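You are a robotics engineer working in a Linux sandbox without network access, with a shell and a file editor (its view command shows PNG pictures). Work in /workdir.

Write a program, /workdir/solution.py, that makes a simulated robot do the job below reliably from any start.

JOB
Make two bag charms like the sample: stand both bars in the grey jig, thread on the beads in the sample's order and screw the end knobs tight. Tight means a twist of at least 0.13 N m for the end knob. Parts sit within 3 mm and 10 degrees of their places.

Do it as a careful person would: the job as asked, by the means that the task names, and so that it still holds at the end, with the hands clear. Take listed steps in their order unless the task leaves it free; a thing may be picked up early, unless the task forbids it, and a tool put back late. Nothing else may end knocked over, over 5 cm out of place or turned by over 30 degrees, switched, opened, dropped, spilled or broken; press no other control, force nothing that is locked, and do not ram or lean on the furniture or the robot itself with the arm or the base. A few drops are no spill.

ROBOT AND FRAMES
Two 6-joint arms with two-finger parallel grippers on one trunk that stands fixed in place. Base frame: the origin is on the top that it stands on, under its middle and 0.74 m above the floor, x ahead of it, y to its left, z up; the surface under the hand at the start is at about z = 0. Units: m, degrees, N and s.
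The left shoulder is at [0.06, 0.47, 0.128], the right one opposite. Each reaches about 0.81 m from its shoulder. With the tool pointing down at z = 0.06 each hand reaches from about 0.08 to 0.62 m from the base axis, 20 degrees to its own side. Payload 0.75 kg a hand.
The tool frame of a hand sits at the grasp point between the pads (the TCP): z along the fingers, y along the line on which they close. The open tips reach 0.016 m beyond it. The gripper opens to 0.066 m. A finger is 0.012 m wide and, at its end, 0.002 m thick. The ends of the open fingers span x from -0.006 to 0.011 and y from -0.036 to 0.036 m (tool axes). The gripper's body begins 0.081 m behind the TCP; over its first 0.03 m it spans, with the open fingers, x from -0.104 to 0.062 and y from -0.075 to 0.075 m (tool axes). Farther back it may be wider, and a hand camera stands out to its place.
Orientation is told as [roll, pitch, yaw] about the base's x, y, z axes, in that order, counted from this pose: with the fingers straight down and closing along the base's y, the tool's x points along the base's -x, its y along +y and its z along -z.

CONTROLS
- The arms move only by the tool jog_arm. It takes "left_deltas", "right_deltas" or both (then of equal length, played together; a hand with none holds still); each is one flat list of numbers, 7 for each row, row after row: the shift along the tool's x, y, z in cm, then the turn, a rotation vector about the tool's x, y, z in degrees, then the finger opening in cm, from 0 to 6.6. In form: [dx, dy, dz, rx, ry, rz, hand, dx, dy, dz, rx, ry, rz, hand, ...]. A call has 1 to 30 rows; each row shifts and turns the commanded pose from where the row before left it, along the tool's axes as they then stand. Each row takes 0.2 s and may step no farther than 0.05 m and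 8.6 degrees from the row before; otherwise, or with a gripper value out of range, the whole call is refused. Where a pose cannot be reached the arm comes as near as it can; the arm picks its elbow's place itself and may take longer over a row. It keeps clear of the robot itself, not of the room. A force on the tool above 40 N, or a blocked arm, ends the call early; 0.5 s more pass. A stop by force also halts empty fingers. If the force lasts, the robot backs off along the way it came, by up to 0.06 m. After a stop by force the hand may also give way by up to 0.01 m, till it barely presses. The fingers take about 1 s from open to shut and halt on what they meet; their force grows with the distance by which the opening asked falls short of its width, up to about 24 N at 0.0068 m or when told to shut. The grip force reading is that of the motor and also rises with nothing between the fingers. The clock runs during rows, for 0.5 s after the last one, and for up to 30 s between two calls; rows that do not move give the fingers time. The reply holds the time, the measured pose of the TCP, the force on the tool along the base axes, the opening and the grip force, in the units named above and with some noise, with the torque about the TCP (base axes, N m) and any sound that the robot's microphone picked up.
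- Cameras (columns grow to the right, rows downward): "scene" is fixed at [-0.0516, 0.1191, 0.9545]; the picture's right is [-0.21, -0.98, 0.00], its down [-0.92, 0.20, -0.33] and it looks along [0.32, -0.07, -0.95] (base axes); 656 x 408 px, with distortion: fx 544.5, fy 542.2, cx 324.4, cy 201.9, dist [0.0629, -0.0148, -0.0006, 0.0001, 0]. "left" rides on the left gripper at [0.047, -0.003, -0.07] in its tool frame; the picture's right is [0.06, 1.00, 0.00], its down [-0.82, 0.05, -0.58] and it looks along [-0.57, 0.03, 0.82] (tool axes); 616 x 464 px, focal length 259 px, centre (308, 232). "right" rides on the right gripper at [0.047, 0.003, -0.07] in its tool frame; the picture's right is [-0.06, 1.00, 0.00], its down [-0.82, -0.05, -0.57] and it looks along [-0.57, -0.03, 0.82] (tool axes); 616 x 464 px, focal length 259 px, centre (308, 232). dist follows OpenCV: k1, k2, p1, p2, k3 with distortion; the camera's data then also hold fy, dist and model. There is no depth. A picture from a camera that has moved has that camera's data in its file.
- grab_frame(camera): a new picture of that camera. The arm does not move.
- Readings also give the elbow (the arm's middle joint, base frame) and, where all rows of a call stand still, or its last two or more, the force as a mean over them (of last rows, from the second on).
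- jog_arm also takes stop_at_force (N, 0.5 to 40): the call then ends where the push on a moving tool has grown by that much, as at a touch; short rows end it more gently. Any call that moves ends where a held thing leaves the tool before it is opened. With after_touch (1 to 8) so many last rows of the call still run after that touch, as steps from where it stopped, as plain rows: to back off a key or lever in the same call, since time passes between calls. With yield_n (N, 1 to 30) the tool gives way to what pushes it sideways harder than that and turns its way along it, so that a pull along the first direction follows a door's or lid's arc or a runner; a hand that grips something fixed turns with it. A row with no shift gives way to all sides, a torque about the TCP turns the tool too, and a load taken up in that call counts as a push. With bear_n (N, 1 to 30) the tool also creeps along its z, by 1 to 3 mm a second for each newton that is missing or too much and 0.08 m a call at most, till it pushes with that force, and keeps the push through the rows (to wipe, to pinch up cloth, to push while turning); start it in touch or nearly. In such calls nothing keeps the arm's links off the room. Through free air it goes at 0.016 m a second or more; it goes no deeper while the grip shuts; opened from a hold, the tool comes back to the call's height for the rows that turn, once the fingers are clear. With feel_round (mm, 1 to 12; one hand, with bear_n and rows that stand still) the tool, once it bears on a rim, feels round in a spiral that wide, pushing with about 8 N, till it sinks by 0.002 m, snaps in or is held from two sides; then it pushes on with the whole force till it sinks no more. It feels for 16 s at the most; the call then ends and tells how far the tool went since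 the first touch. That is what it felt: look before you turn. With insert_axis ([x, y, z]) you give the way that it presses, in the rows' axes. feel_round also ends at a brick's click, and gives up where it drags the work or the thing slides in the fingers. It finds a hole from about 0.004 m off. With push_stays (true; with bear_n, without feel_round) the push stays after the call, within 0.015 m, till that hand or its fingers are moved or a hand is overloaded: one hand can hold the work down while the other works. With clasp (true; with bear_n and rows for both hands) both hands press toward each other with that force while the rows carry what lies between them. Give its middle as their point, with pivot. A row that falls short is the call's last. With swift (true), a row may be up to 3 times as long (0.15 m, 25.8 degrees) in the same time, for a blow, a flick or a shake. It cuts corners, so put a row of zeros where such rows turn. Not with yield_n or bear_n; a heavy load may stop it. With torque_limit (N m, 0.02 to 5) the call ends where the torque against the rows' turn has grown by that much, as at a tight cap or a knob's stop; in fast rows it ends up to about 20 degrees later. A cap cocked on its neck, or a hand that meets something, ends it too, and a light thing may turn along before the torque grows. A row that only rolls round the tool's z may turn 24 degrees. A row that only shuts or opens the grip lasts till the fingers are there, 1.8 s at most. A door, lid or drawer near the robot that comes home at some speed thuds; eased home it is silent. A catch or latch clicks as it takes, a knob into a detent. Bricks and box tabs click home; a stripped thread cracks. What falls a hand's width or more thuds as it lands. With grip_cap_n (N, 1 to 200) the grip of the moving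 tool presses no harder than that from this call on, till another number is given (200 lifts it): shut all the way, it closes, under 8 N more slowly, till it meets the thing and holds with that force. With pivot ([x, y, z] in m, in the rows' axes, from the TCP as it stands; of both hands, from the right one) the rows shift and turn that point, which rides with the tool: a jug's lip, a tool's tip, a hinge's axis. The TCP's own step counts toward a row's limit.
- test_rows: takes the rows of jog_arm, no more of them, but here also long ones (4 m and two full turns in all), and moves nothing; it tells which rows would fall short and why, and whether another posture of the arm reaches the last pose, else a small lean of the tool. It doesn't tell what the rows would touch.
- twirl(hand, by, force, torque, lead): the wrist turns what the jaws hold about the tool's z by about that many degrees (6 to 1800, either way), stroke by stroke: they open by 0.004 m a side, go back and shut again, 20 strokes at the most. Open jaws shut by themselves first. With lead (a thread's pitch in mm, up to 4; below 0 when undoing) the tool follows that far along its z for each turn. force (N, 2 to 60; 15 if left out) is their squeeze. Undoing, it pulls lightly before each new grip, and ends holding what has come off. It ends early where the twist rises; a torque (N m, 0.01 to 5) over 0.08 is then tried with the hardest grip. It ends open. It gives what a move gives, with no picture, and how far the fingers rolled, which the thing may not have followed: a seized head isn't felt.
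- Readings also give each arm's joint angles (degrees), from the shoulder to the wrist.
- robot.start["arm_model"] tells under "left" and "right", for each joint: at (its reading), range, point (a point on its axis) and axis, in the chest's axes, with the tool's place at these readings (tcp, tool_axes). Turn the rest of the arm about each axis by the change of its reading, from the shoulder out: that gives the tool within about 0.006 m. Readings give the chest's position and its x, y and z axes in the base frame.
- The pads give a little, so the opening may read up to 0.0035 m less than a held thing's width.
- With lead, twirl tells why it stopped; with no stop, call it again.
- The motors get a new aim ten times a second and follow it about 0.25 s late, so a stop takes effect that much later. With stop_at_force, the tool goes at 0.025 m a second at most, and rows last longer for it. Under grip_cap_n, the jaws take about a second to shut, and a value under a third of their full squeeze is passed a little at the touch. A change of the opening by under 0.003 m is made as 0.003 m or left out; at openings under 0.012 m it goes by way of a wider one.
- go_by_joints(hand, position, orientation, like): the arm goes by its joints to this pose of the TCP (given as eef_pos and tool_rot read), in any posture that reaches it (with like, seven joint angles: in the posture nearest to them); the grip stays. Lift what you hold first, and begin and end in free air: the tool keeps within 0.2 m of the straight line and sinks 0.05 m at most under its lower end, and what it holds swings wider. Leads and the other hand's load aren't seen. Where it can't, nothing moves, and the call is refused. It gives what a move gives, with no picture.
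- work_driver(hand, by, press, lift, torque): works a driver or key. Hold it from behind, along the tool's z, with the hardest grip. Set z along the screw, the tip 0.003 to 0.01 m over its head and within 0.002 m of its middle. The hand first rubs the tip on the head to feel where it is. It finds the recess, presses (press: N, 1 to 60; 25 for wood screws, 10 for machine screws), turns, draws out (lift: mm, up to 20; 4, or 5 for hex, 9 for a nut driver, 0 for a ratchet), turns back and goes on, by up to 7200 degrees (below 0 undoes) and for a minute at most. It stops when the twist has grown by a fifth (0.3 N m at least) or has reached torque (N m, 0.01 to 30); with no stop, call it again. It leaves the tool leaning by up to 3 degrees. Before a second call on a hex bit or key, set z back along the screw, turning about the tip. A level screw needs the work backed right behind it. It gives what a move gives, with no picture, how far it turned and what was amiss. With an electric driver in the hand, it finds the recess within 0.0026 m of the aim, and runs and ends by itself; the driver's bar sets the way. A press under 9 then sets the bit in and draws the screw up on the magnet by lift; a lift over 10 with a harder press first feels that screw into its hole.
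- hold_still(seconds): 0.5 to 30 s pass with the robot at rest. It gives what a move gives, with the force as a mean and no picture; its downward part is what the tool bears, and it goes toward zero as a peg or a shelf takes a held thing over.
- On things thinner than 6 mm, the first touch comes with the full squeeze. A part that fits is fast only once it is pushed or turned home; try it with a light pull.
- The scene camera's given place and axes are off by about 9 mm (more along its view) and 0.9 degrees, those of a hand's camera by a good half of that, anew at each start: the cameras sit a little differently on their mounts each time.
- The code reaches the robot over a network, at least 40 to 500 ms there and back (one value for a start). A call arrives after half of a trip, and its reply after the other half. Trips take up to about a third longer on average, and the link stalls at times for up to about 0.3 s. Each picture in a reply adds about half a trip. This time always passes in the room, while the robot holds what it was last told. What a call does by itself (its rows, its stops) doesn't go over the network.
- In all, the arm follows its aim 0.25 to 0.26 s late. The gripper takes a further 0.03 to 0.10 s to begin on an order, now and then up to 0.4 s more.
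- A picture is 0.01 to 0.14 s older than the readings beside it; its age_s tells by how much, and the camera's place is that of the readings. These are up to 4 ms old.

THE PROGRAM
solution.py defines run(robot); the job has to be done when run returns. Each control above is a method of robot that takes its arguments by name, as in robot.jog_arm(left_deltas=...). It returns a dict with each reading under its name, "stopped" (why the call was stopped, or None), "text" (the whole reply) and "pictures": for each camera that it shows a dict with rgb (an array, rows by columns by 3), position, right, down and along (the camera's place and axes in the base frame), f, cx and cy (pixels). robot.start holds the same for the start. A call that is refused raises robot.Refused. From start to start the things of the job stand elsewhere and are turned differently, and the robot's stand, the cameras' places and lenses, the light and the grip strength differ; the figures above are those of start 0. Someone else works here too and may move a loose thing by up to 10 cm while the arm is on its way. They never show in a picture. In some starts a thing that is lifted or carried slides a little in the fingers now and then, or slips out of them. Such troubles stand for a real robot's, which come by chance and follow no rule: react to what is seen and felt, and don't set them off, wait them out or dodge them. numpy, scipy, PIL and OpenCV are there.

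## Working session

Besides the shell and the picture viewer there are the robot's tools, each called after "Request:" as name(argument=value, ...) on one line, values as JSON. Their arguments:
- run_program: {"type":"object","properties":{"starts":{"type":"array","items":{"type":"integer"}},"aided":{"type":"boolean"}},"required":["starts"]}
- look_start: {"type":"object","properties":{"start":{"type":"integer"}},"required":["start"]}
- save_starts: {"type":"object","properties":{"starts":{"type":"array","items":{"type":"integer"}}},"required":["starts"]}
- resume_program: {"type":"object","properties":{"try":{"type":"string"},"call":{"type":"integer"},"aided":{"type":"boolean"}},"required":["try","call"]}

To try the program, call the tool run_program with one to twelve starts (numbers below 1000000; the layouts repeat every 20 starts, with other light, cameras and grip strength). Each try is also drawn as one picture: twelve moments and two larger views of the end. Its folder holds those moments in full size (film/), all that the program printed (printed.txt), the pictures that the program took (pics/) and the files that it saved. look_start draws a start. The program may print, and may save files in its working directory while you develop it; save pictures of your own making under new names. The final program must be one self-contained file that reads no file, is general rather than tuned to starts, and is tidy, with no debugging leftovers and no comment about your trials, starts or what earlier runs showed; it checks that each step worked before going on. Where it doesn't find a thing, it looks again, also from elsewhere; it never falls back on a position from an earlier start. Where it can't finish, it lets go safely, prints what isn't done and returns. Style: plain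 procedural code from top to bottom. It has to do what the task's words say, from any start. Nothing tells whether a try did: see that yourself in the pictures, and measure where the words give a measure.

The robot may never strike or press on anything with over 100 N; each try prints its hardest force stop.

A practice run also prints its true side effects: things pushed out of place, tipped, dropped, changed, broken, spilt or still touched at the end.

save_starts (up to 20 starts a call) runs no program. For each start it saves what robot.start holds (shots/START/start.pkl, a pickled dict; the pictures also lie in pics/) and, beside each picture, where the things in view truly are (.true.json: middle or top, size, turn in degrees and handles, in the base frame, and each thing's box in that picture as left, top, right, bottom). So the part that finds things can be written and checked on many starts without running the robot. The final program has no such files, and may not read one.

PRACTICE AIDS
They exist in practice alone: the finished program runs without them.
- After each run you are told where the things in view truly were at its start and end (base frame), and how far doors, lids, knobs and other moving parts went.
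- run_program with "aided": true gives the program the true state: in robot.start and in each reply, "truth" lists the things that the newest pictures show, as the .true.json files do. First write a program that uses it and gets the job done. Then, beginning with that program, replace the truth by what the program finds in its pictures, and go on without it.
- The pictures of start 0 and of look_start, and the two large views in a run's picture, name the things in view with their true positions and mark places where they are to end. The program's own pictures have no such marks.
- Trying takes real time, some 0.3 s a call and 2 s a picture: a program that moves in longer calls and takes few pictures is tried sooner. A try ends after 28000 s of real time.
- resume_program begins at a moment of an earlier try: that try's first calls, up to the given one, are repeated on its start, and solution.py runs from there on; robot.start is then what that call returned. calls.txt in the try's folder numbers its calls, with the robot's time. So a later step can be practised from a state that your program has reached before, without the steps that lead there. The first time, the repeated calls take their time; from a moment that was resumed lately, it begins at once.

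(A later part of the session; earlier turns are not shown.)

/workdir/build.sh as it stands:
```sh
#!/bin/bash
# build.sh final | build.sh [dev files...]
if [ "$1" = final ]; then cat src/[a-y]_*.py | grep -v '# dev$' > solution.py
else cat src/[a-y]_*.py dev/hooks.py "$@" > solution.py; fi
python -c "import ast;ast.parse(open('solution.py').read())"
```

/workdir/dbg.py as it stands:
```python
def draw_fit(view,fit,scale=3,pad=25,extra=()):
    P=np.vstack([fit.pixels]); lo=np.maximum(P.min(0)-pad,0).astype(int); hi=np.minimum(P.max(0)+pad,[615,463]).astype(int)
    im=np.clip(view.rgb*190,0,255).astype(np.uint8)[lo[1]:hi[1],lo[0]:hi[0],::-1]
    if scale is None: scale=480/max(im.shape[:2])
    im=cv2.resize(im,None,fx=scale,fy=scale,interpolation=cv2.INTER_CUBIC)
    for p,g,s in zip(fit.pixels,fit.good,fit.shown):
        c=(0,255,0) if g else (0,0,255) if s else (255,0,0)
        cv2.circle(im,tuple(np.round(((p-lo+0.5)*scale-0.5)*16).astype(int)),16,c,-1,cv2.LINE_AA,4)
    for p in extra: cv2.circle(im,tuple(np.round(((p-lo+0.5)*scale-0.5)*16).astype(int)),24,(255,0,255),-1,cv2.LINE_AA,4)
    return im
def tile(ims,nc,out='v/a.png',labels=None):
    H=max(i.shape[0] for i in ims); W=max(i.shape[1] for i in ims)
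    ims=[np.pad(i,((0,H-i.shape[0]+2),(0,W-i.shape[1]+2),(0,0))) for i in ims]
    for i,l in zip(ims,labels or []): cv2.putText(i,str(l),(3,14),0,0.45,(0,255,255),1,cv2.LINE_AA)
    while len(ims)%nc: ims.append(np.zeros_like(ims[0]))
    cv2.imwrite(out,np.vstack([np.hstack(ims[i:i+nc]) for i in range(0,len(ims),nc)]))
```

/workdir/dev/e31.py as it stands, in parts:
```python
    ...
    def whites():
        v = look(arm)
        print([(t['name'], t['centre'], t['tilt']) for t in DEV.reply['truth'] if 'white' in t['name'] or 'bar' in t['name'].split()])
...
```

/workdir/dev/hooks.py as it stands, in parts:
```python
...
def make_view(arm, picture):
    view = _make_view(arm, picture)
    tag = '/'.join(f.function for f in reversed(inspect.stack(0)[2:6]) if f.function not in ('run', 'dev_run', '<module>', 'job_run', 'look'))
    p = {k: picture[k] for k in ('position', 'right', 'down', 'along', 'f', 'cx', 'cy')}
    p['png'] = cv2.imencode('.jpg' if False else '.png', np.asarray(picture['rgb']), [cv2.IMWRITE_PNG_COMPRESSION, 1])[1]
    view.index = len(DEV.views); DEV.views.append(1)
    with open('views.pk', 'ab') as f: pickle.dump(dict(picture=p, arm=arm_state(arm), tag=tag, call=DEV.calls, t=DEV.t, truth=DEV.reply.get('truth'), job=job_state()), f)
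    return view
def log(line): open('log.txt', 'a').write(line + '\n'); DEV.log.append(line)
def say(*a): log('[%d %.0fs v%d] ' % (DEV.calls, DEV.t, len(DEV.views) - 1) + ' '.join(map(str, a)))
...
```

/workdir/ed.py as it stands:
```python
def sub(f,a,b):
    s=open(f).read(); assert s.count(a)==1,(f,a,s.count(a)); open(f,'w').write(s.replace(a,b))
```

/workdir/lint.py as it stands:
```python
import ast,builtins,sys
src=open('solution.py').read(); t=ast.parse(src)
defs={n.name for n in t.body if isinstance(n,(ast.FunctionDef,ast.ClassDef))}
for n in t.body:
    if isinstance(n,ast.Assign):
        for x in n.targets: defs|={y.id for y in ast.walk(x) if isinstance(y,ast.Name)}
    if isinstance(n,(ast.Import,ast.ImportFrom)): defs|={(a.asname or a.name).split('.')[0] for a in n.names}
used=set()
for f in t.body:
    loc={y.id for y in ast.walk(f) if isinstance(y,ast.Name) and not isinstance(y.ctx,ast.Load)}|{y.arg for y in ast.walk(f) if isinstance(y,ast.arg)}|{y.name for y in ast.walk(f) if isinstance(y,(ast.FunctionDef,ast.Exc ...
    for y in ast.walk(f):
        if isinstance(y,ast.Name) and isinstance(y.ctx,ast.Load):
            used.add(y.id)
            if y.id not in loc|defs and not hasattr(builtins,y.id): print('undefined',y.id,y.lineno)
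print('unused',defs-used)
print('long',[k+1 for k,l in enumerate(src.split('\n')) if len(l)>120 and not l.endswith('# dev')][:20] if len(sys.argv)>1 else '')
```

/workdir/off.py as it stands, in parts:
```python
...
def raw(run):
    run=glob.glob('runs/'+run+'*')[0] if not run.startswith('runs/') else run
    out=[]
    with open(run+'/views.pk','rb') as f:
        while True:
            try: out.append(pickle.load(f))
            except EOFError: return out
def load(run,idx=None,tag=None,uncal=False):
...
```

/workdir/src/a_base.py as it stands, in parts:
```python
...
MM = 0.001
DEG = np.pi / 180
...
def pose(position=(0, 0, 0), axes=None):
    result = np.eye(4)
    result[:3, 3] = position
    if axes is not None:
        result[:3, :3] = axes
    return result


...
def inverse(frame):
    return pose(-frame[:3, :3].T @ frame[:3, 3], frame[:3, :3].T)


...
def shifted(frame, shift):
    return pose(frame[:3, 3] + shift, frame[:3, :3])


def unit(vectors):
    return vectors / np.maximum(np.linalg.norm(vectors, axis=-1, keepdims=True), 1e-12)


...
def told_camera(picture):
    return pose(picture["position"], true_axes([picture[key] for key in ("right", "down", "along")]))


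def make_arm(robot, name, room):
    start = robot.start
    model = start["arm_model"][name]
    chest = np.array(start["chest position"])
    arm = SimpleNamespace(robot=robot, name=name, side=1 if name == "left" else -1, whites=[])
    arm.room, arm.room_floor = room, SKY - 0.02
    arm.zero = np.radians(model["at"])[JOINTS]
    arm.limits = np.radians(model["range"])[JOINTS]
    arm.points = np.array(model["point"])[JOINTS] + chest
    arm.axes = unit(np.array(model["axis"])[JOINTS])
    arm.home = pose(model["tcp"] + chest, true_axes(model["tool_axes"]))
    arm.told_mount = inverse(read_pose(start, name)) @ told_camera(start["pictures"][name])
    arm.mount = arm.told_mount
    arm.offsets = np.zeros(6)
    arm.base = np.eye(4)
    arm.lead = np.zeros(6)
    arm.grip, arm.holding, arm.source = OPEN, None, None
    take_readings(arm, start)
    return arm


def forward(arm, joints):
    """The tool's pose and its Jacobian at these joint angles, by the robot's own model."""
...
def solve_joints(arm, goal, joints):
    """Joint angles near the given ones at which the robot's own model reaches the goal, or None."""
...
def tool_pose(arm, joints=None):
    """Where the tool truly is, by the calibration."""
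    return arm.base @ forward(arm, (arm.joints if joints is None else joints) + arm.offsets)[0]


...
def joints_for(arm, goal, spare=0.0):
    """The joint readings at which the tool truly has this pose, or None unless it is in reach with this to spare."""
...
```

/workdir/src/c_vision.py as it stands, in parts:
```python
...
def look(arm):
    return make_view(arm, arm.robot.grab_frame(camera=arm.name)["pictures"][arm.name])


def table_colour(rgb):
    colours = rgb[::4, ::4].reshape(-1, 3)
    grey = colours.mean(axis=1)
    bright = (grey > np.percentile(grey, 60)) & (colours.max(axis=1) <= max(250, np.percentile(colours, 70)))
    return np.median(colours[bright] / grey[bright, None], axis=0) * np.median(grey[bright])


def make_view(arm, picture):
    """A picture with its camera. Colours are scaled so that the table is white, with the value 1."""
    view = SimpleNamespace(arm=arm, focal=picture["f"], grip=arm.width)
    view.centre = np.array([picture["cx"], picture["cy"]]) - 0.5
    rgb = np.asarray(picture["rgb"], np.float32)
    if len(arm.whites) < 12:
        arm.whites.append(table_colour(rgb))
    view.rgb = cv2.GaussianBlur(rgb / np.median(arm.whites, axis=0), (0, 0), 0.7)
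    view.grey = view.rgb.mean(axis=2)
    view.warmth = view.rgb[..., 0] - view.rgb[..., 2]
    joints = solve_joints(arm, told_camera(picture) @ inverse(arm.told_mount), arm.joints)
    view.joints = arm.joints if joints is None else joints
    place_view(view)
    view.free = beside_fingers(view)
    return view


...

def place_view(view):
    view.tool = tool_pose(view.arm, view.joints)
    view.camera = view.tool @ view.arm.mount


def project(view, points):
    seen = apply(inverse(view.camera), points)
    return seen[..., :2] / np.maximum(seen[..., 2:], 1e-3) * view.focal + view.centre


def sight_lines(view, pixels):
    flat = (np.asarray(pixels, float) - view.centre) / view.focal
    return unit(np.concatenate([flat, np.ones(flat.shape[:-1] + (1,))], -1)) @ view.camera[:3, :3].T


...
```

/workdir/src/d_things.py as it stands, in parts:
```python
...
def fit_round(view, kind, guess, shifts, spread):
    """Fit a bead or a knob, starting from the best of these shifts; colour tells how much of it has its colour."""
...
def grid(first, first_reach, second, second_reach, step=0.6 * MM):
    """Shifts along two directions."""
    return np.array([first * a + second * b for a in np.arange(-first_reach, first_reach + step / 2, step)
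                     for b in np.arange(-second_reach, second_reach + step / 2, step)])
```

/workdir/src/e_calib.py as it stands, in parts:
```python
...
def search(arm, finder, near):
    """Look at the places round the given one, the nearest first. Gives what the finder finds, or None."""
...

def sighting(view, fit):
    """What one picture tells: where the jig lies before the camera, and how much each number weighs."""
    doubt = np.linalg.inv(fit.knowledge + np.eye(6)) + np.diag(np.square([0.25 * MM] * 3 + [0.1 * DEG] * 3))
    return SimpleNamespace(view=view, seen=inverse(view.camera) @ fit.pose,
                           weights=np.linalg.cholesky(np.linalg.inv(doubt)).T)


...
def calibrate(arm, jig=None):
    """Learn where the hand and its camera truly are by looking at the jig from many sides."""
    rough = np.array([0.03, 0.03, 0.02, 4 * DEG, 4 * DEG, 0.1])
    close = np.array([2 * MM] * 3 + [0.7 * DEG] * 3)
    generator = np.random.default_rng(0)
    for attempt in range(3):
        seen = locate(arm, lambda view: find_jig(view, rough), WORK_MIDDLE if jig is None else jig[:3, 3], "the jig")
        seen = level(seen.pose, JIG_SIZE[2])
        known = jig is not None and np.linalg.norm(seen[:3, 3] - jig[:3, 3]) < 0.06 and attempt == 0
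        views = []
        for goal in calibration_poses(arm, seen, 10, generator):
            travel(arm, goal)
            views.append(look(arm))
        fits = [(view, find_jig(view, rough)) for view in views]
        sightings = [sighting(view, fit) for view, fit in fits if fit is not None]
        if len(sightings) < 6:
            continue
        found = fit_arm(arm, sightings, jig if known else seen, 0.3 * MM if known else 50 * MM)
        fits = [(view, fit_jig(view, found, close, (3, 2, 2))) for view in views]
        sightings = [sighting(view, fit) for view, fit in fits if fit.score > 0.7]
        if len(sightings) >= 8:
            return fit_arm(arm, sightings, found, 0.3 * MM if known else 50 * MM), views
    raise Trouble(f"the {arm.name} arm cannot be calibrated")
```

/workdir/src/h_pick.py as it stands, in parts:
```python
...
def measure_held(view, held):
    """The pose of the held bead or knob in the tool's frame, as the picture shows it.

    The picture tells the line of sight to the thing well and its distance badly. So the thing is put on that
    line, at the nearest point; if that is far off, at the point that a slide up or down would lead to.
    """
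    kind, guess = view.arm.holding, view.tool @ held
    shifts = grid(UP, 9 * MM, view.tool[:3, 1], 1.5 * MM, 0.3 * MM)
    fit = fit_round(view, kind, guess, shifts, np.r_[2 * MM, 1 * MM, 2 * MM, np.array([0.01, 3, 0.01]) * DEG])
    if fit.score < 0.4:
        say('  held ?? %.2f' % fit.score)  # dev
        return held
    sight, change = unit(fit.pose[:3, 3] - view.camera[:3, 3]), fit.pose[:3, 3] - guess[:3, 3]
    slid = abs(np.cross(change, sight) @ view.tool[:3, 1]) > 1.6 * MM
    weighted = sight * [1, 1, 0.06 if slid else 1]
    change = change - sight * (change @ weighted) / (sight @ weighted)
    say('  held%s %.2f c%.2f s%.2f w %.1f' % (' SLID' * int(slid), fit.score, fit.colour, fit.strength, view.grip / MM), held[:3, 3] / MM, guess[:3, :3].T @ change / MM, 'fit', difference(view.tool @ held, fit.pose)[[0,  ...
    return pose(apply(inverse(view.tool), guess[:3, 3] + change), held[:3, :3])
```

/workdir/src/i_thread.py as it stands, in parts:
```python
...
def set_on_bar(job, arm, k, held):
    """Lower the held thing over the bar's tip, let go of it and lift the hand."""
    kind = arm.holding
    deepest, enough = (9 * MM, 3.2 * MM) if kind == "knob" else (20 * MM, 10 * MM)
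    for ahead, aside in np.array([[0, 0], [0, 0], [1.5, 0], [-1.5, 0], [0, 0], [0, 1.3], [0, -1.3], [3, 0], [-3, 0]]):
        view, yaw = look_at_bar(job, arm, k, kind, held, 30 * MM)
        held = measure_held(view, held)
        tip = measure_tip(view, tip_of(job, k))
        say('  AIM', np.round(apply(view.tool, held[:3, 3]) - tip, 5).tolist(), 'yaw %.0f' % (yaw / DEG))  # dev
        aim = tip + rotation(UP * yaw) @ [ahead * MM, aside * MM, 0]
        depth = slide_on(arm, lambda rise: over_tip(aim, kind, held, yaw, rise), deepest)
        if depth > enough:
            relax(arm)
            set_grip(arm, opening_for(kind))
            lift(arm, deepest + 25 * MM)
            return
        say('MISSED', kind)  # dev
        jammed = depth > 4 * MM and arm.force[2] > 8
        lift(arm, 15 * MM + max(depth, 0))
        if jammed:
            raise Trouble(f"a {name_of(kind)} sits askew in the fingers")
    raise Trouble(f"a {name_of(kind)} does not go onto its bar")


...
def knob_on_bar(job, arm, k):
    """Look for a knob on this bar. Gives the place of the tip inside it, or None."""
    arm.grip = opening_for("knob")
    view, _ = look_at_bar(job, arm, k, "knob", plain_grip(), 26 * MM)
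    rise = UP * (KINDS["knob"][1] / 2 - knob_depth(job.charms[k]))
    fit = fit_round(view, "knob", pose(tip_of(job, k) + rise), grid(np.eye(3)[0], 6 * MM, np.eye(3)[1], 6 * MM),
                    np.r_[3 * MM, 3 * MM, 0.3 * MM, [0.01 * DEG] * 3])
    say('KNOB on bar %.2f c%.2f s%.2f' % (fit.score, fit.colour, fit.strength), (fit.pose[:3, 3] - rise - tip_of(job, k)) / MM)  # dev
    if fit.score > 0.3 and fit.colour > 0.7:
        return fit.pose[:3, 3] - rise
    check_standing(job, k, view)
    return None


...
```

```bash
cd /workdir && cat ed.py && sed -n 14,50p src/c_vision.py && python - <<'E'
from ed import sub
sub('src/a_base.py', '''    arm.mount = arm.told_mount
''', '''    arm.mount, arm.told_shift = arm.told_mount, np.zeros(3)
''')
sub('src/c_vision.py', '''    joints = solve_joints(arm, told_camera(picture) @ inverse(arm.told_mount), arm.joints)
    view.joints = arm.joints if joints is None else joints
    place_view(view)
''', '''    view.told, view.read = told_camera(picture), arm.joints
    place_view(view)
''')
sub('src/c_vision.py', '''def place_view(view):
    view.tool = tool_pose(view.arm, view.joints)
''', '''def place_view(view):
    """Work out where the tool and the camera truly were when the picture was taken."""
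    arm = view.arm
    joints = solve_joints(arm, shifted(view.told, -arm.told_shift) @ inverse(arm.told_mount), view.read)
    view.joints = view.read if joints is None else joints
    view.tool = tool_pose(arm, view.joints)
''')
sub('src/e_calib.py', '''def sighting(view, fit):
''', '''def match_readings(arm, views):
    """Make the camera's told place agree with the tool's readings, however the hand is turned.

    They differ by a shift that stays put in the room, and by one that turns with the hand and belongs to the mount.
    """
    tools = [forward(arm, view.read)[0] for view in views]
    gaps = [(view.told @ inverse(arm.told_mount) - tool)[:2, 3] for view, tool in zip(views, tools)]
    shifts = np.linalg.lstsq(np.vstack([np.c_[np.eye(2), tool[:2, :2]] for tool in tools]), np.ravel(gaps), None)[0]
    arm.told_shift, arm.told_mount = np.r_[shifts[:2], 0], pose([*shifts[2:], 0]) @ arm.told_mount
    say('READINGS', shifts / MM, arm.told_mount[:3, 3] / MM)  # dev
    for view in views:
        place_view(view)


def sighting(view, fit):
''')
sub('src/e_calib.py', '''            views.append(look(arm))
        fits = [(view, find_jig''', '''            views.append(look(arm))
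        match_readings(arm, views)
        fits = [(view, find_jig''')
sub('src/h_pick.py', 'weighted = sight * [1, 1, 0.06 if slid else 1]', 'weighted = sight * [1, 1, 0.06 if slid else 0.5]')
sub('src/h_pick.py', '''    The picture tells the line of sight to the thing well and its distance badly. So the thing is put on that
    line, at the nearest point; if that is far off, at the point that a slide up or down would lead to.
''', '''    The picture tells the line of sight to the thing well and its distance badly. So the thing is put on that
    line, near where it was; if the line is far off, at the point that a slide up or down would lead to.
''')
sub('src/i_thread.py', '''    for ahead, aside in np.array([[0, 0], [0, 0], [1.5, 0], [-1.5, 0], [0, 0], [0, 1.3], [0, -1.3], [3, 0], [-3, 0]]):
''', '''    for ahead, aside in [(0, 0), (0, 0), (-1.6, 0), (1.4, 0), (-0.8, 1.3), (-0.8, -1.3), (-3, 0), (0, 0), (2.2, 0)]:
''')
E
sed -n '/^def place_view/,/^def /p' src/c_vision.py
cat > t72.py <<'E'
exec(open('off.py').read().split("if __name__")[0])
for run in ['088']+sorted(glob.glob('runs/057_*'))[:5]:
  R=raw(run)
  for name in ('left','right'):
    rs=[r for r in R if r['arm']['name']==name]
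    arm=SimpleNamespace(**rs[-1]['arm']); arm.told_shift=np.zeros(3)
    mk=lambda r: SimpleNamespace(arm=arm,told=told_camera(r['picture']),read=r['arm']['joints'])
    cal=[mk(r) for r in rs if r['tag'].endswith('calibrate')][:10]
    def gap(): 
        out=[]
        for r in rs:
            v=mk(r); place_view(v); out.append(v.tool[:3,3]-tool_pose(arm,v.read)[:3,3])
        return np.sqrt(np.mean(np.square(out),0))/MM
    g=gap(); match_readings(arm,cal); print(run[-8:],name,len(cal),g,'->',gap(),arm.told_shift/MM,arm.told_mount[:3,3]/MM)
E
python t72.py
```

```text
def sub(f,a,b):
    s=open(f).read(); assert s.count(a)==1,(f,a,s.count(a)); open(f,'w').write(s.replace(a,b))


def make_view(arm, picture):
    """A picture with its camera. Colours are scaled so that the table is white, with the value 1."""
    view = SimpleNamespace(arm=arm, focal=picture["f"], grip=arm.width)
    view.centre = np.array([picture["cx"], picture["cy"]]) - 0.5
    rgb = np.asarray(picture["rgb"], np.float32)
    if len(arm.whites) < 12:
        arm.whites.append(table_colour(rgb))
    view.rgb = cv2.GaussianBlur(rgb / np.median(arm.whites, axis=0), (0, 0), 0.7)
    view.grey = view.rgb.mean(axis=2)
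    view.warmth = view.rgb[..., 0] - view.rgb[..., 2]
    joints = solve_joints(arm, told_camera(picture) @ inverse(arm.told_mount), arm.joints)
    view.joints = arm.joints if joints is None else joints
    place_view(view)
    view.free = beside_fingers(view)
    return view


def beside_fingers(view):
    """A mask of the pixels that the fingers do not hide."""
    corners = np.array([[7.5, 0, 16], [7.5, 3, 16], [-6, 0, 16], [-6, 3, 16], [13, 3, -34], [15, 50, -34],
                        [-30, 5, -52], [0, 8, -75], [20, 60, -70]]) * MM + [0, view.grip / 2, 0]
    mask = np.ones(view.grey.shape, np.float32)
    for side in (-1, 1):
        pixels = project(view, apply(view.tool, corners * [1, side, 1]))
        cv2.fillConvexPoly(mask, cv2.convexHull(np.round(pixels).astype(np.int32)), 0)
    return cv2.erode(mask, np.ones((7, 7), np.uint8))


def place_view(view):
    view.tool = tool_pose(view.arm, view.joints)
    view.camera = view.tool @ view.arm.mount


def project(view, points):
    seen = apply(inverse(view.camera), points)
def place_view(view):
    """Work out where the tool and the camera truly were when the picture was taken."""
    arm = view.arm
    joints = solve_joints(arm, shifted(view.told, -arm.told_shift) @ inverse(arm.told_mount), view.read)
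    view.joints = view.read if joints is None else joints
    view.tool = tool_pose(arm, view.joints)
    view.camera = view.tool @ view.arm.mount


def project(view, points):
088 left 10 [0.89 1.31 0.47] -> [0.21 0.32 0.43] [-0.81 -0.48  0.  ] [ 47.46  -2.88 -69.63]
088 right 10 [1.27 0.59 0.44] -> [0.26 0.3  0.42] [-0.54 -0.74  0.  ] [ 47.24   2.71 -69.74]
_start64 left 10 [0.92 0.32 0.48] -> [0.22 0.28 0.45] [ 0.5  -0.55  0.  ] [ 48.26  -3.03 -69.34]
_start64 right 10 [0.53 1.   0.62] -> [0.23 0.29 0.59] [ 0.44 -0.53  0.  ] [ 47.3    2.75 -69.85]
_start71 left 10 [0.74 0.48 0.47] -> [0.29 0.24 0.49] [-0.26  0.64  0.  ] [ 47.28  -2.92 -70.03]
_start71 right 10 [0.53 1.03 0.54] -> [0.35 0.37 0.53] [-0.4   0.65  0.  ] [ 47.42   2.96 -69.65]
_start72 left 10 [0.56 1.07 0.42] -> [0.22 0.26 0.37] [-0.68 -0.51  0.  ] [ 47.04  -2.78 -69.43]
_start72 right 10 [0.99 0.58 0.47] -> [0.25 0.26 0.46] [-0.44 -0.54  0.  ] [ 47.49   2.7  -69.73]
_start73 left 10 [0.69 1.04 0.35] -> [0.18 0.21 0.3 ] [0.37 1.03 0.  ] [ 47.23  -2.94 -69.76]
_start73 right 10 [0.8  1.08 0.38] -> [0.15 0.21 0.31] [0.07 0.97 0.  ] [ 47.37   2.7  -69.83]
_start74 left 10 [0.67 0.41 0.58] -> [0.19 0.29 0.57] [ 0.92 -0.45  0.  ] [ 47.3   -2.93 -70.23]
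_start74 right 10 [0.97 0.63 0.38] -> [0.17 0.19 0.32] [0.81 0.03 0.  ] [ 47.38   2.83 -69.72]
```

```bash
cd /workdir && python - <<'E'
import cv2, numpy as np
ims=[cv2.imread(f'runs/086_start{s}/film.png')[600:,:640] for s in (126,127,128,131)]
cv2.imwrite('v/a.png',np.vstack([np.hstack(ims[:2]),np.hstack(ims[2:])]))
E
for s in 120 121 122 123 124 126 127 128 129 130 131; do echo -n "$s: "; awk '{ if ($4=="grab_frame") { if (n>14) printf "%d@%d ", n, $1; n=0 } else n++ } END{print ""}' runs/086_start$s/calls.txt; done
```

```text
120: 16@146 16@176 15@206 15@272 17@331 17@361 15@417 162@607 158@807 
121: 15@201 15@230 16@260 173@601 166@794 
122: 16@179 15@236 16@322 15@403 157@588 158@775 
123: 15@149 15@236 15@322 15@381 155@592 156@780 
124: 15@149 15@237 15@266 15@295 16@325 165@607 153@790 
126: 15@148 15@313 15@341 15@369 221@644 162@833 115@953 
127: 15@158 15@241 15@269 15@297 15@382 167@604 192@824 
128: 15@212 15@240 16@271 15@331 15@387 168@620 173@820 
129: 16@185 15@353 169@619 174@832 
130: 15@174 15@352 292@729 177@932 
131: 15@176 15@289 15@317 182@616 474@1120 
```

View /workdir/v/a.png

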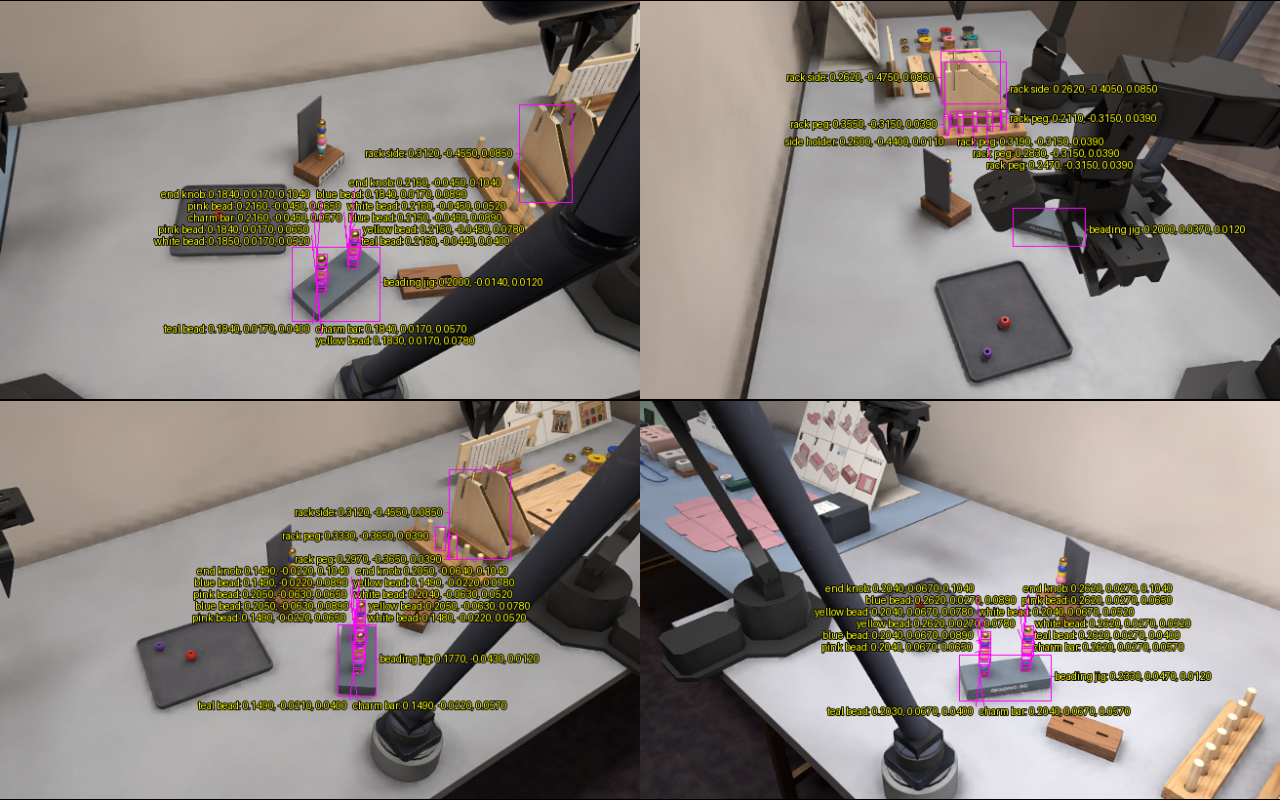

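```bash
cd /workdir && ls runs/086_start126/pics | grep png | tail -8 | tr '\n' ' '; ls runs/086_start127/pics | grep png | tail -12 | tr '\n' ' '; python - <<'E'
import cv2, numpy as np, glob, re
def last(s,n):
    fs=sorted(glob.glob(f'runs/086_start{s}/pics/*.png'),key=lambda f:int(re.findall(r'/(\d+)_[a-z]+\.png',f)[0]))[-n:]
    return np.hstack([cv2.resize(cv2.imread(f)[60:280,250:366],None,fx=2,fy=2,interpolation=cv2.INTER_CUBIC) for f in fs])
cv2.imwrite('v/a.png',np.vstack([last(126,6),last(127,6)]))
E
```

```text
700_right.png 702_right.png 705_right.png 708_right.png 710_right.png 725_right.png 893_right.png 897_right.png 459_right.png 463_right.png 465_right.png 478_right.png 654_right.png 656_right.png 659_right.png 662_right.png 665_right.png 668_right.png 682_right.png 881_right.png 
```

View /workdir/v/a.png

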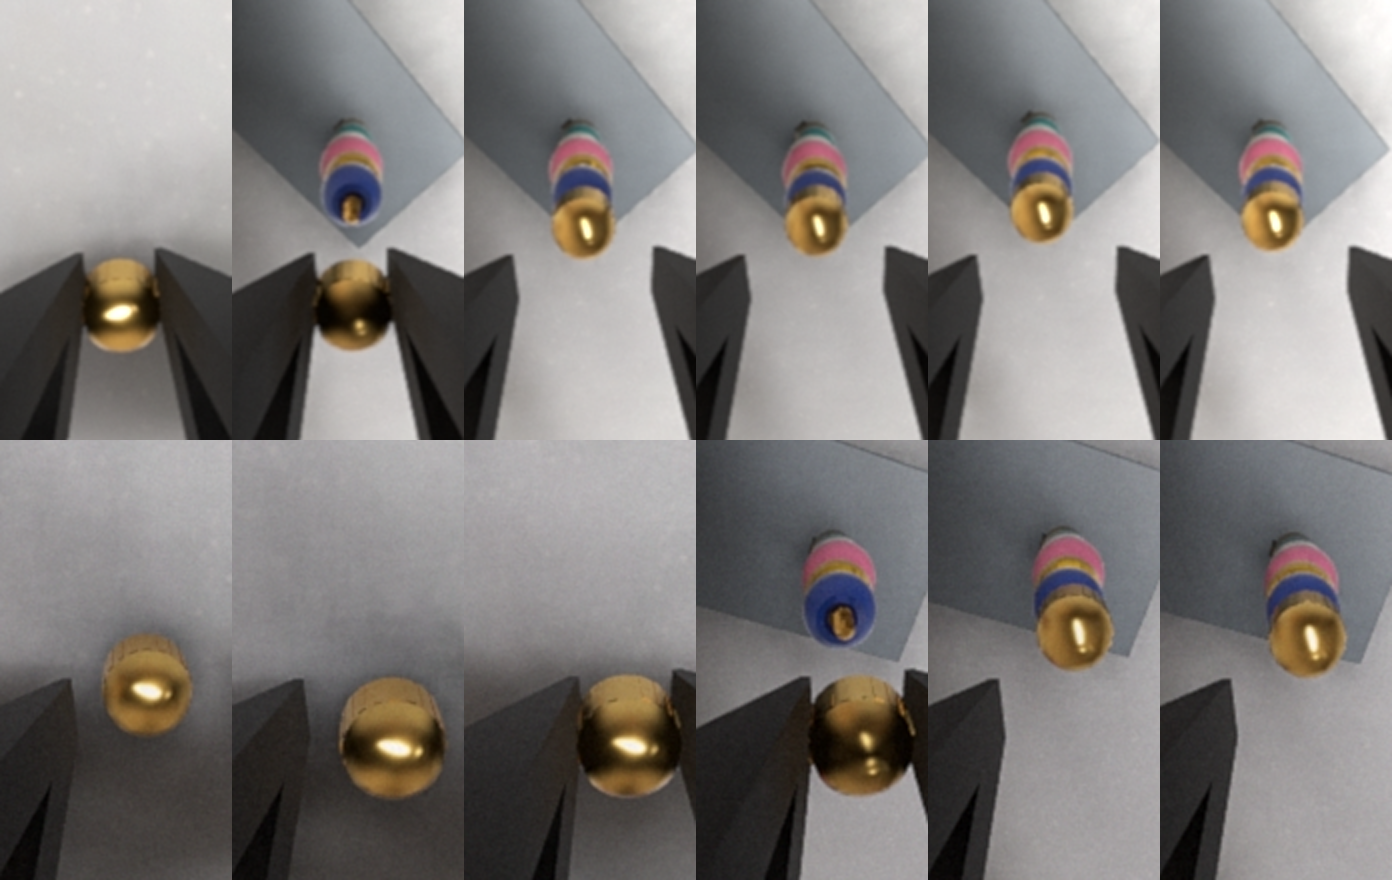

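```bash
cd /workdir && grep -h "KNOB on bar" runs/05[5-7]_*/log.txt runs/073_*/log.txt | awk '{print $7,$8,$9}' | sed 's/[cs]//g' | python -c "
import sys,numpy as np
a=np.loadtxt(sys.stdin); print(len(a)); print(np.sort(a[:,0])[:12]); print(np.sort(a[:,1])[:12]); print(np.sort(a[:,2])[:12])"
cat > t73.py <<'E'
exec(open('off.py').read().split("if __name__")[0])
st=pickle.load(open('shots/6/start.pkl','rb'))
def mk(run,name='right'):
    arm=make_arm(SimpleNamespace(start=st),name,{})
    for f in sorted(glob.glob(f'runs/{run}/pics/0[0-9][0-9]_{name}.png'))[1:13]: arm.whites.append(table_colour(cv2.imread(f)[:,:,::-1].astype(np.float32)))
    return arm
arm=mk('086_start126')
for n,px in ((725,(581-464,228)),(893,(815-696,226)),(897,(1042-928,214)),(1014,(1272-1160,220)),(710,(351-232,205))):
    fs=glob.glob(f'runs/086_start126/pics/{n}_right.json') or [sorted(glob.glob('runs/086_start126/pics/1???_right.json'))[-1]]
    p=json.load(open(fs[0])); p['rgb']=cv2.imread(fs[0][:-4]+'png')[:,:,::-1]
    arm.width=0.027; arm.joints=joints_for(arm,told_camera(p)@inverse(arm.told_mount)); v=make_view(arm,p)
    pix=np.array([250+px[0]/2,60+px[1]/2-3]); g=v.camera[:3,3]+sight_lines(v,pix)*0.128
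    for d in (0.122,0.128,0.134):
        g=v.camera[:3,3]+unit(sight_lines(v,pix))*d
        fit=fit_round(v,'knob',pose(g),grid(np.eye(3)[0],6*MM,np.eye(3)[1],6*MM),np.r_[3*MM,3*MM,0.3*MM,[0.01*DEG]*3])
        print(n,d,'score %.2f colour %.2f strength %.2f'%(fit.score,fit.colour,fit.strength),project(v,fit.pose[:3,3])-pix)
E
python t73.py
```

```text
171
[0.28 0.33 0.4  0.4  0.42 0.45 0.45 0.45 0.45 0.47 0.47 0.47]
[0.75 0.76 0.76 0.81 0.97 0.97 0.97 0.97 0.97 0.99 1.   1.  ]
[0.77 0.78 0.78 0.78 0.78 0.78 0.78 0.78 0.78 0.79 0.79 0.79]
725 0.122 score 0.23 colour 0.72 strength 0.74 [ 2.35 -3.7 ]
725 0.128 score 0.45 colour 1.00 strength 0.80 [1.83 2.3 ]
725 0.134 score 0.60 colour 0.97 strength 0.82 [-0.14  0.81]
893 0.122 score 0.57 colour 0.78 strength 0.77 [-0.07 -2.55]
893 0.128 score 0.35 colour 1.00 strength 0.77 [0.94 2.33]
893 0.134 score 0.62 colour 1.00 strength 0.81 [-0.37  0.38]
897 0.122 score 0.57 colour 0.76 strength 0.79 [-0.66 -3.07]
897 0.128 score 0.33 colour 0.76 strength 0.78 [ 0.54 -3.09]
897 0.134 score 0.50 colour 1.00 strength 0.80 [-0.23  1.14]
1014 0.122 score 0.45 colour 0.75 strength 0.79 [-0.2  -1.79]
1014 0.128 score 0.47 colour 0.72 strength 0.78 [ 0.46 -2.66]
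1014 0.134 score 0.42 colour 1.00 strength 0.81 [-0.3   1.89]
710 0.122 score 0.47 colour 0.26 strength 0.72 [ 0.22 -9.41]
710 0.128 score 0.50 colour 0.26 strength 0.72 [ -0.14 -10.61]
710 0.134 score 0.47 colour 0.24 strength 0.74 [-1.12 -4.16]
```

```bash
cd /workdir && cat > t74.py <<'E'
import re,glob,numpy as np
rows=[]
for f in sorted(glob.glob('runs/05[67]_*/log.txt')+glob.glob('runs/073_*/log.txt')):
    first=None
    for l in open(f):
        m=re.search(r'KNOB on bar (\S+) c(\S+) s\S+ \[([^\]]*)\]',l)
        if m:
            d=np.array(m[3].split(),float)
            if first is None: first=(float(m[1]),float(m[2]),d); n=0; T=[]
            else:
                rows.append((np.hypot(*first[2][:2]),np.hypot(*d[:2]),first[1],n,np.mean(T[-6:]) if T else 0)); first=None
        if 'stroke' in l and first: n+=1
        m=re.search(r'TIGHTENED.*\[([^\]]*)\]$',l.strip())
        if m: T=[int(x) for x in m[1].split(',')]
R=np.array(rows); np.set_printoptions(precision=2,suppress=True,linewidth=200)
print(len(R),'offset pct',np.percentile(R[:,0],[10,50,90,100]),'after',np.percentile(R[:,1],[10,50,90,100]))
print(R[np.argsort(-R[:,0])][:10]); print(R[np.argsort(-R[:,3])][:8]); print(np.corrcoef(R.T)[0])
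E
python t74.py
```

```text
60 offset pct [0.08 0.42 0.8  1.6 ] after [0.16 0.4  0.71 2.85]
[[ 1.6   0.46  1.   15.   16.  ]
 [ 0.96  2.85  1.   23.   14.67]
 [ 0.94  0.46  1.   15.   10.4 ]
 [ 0.93  0.7   1.   18.   17.  ]
 [ 0.84  0.6   1.   16.   12.5 ]
 [ 0.81  0.66  0.97 16.   15.33]
 [ 0.8   0.35  1.   15.   11.6 ]
 [ 0.79  0.43  1.   15.   10.8 ]
 [ 0.77  0.25  1.   15.   14.8 ]
 [ 0.76  0.42  1.   15.   12.2 ]]
[[ 0.65  0.55  1.   39.   10.67]
 [ 0.05  0.25  1.   39.   11.5 ]
 [ 0.69  0.51  1.   28.   17.5 ]
 [ 0.08  0.39  1.   28.   18.67]
 [ 0.28  0.36  1.   27.   10.33]
 [ 0.49  0.24  1.   26.   11.67]
 [ 0.09  0.32  1.   25.   15.83]
 [ 0.2   0.16  1.   24.   15.  ]]
[ 1.    0.34 -0.16 -0.23  0.1 ]
```

```bash
cd /workdir && python - <<'E'
from ed import sub
sub('src/i_thread.py','if fit.score > 0.3 and fit.colour > 0.7:','if fit.score > 0.15 and fit.colour > 0.55:')
E
./build.sh final && python lint.py 1 && cp solution.py final_v3.py && ./build.sh
```

```text
unused {'run'}
long []
```

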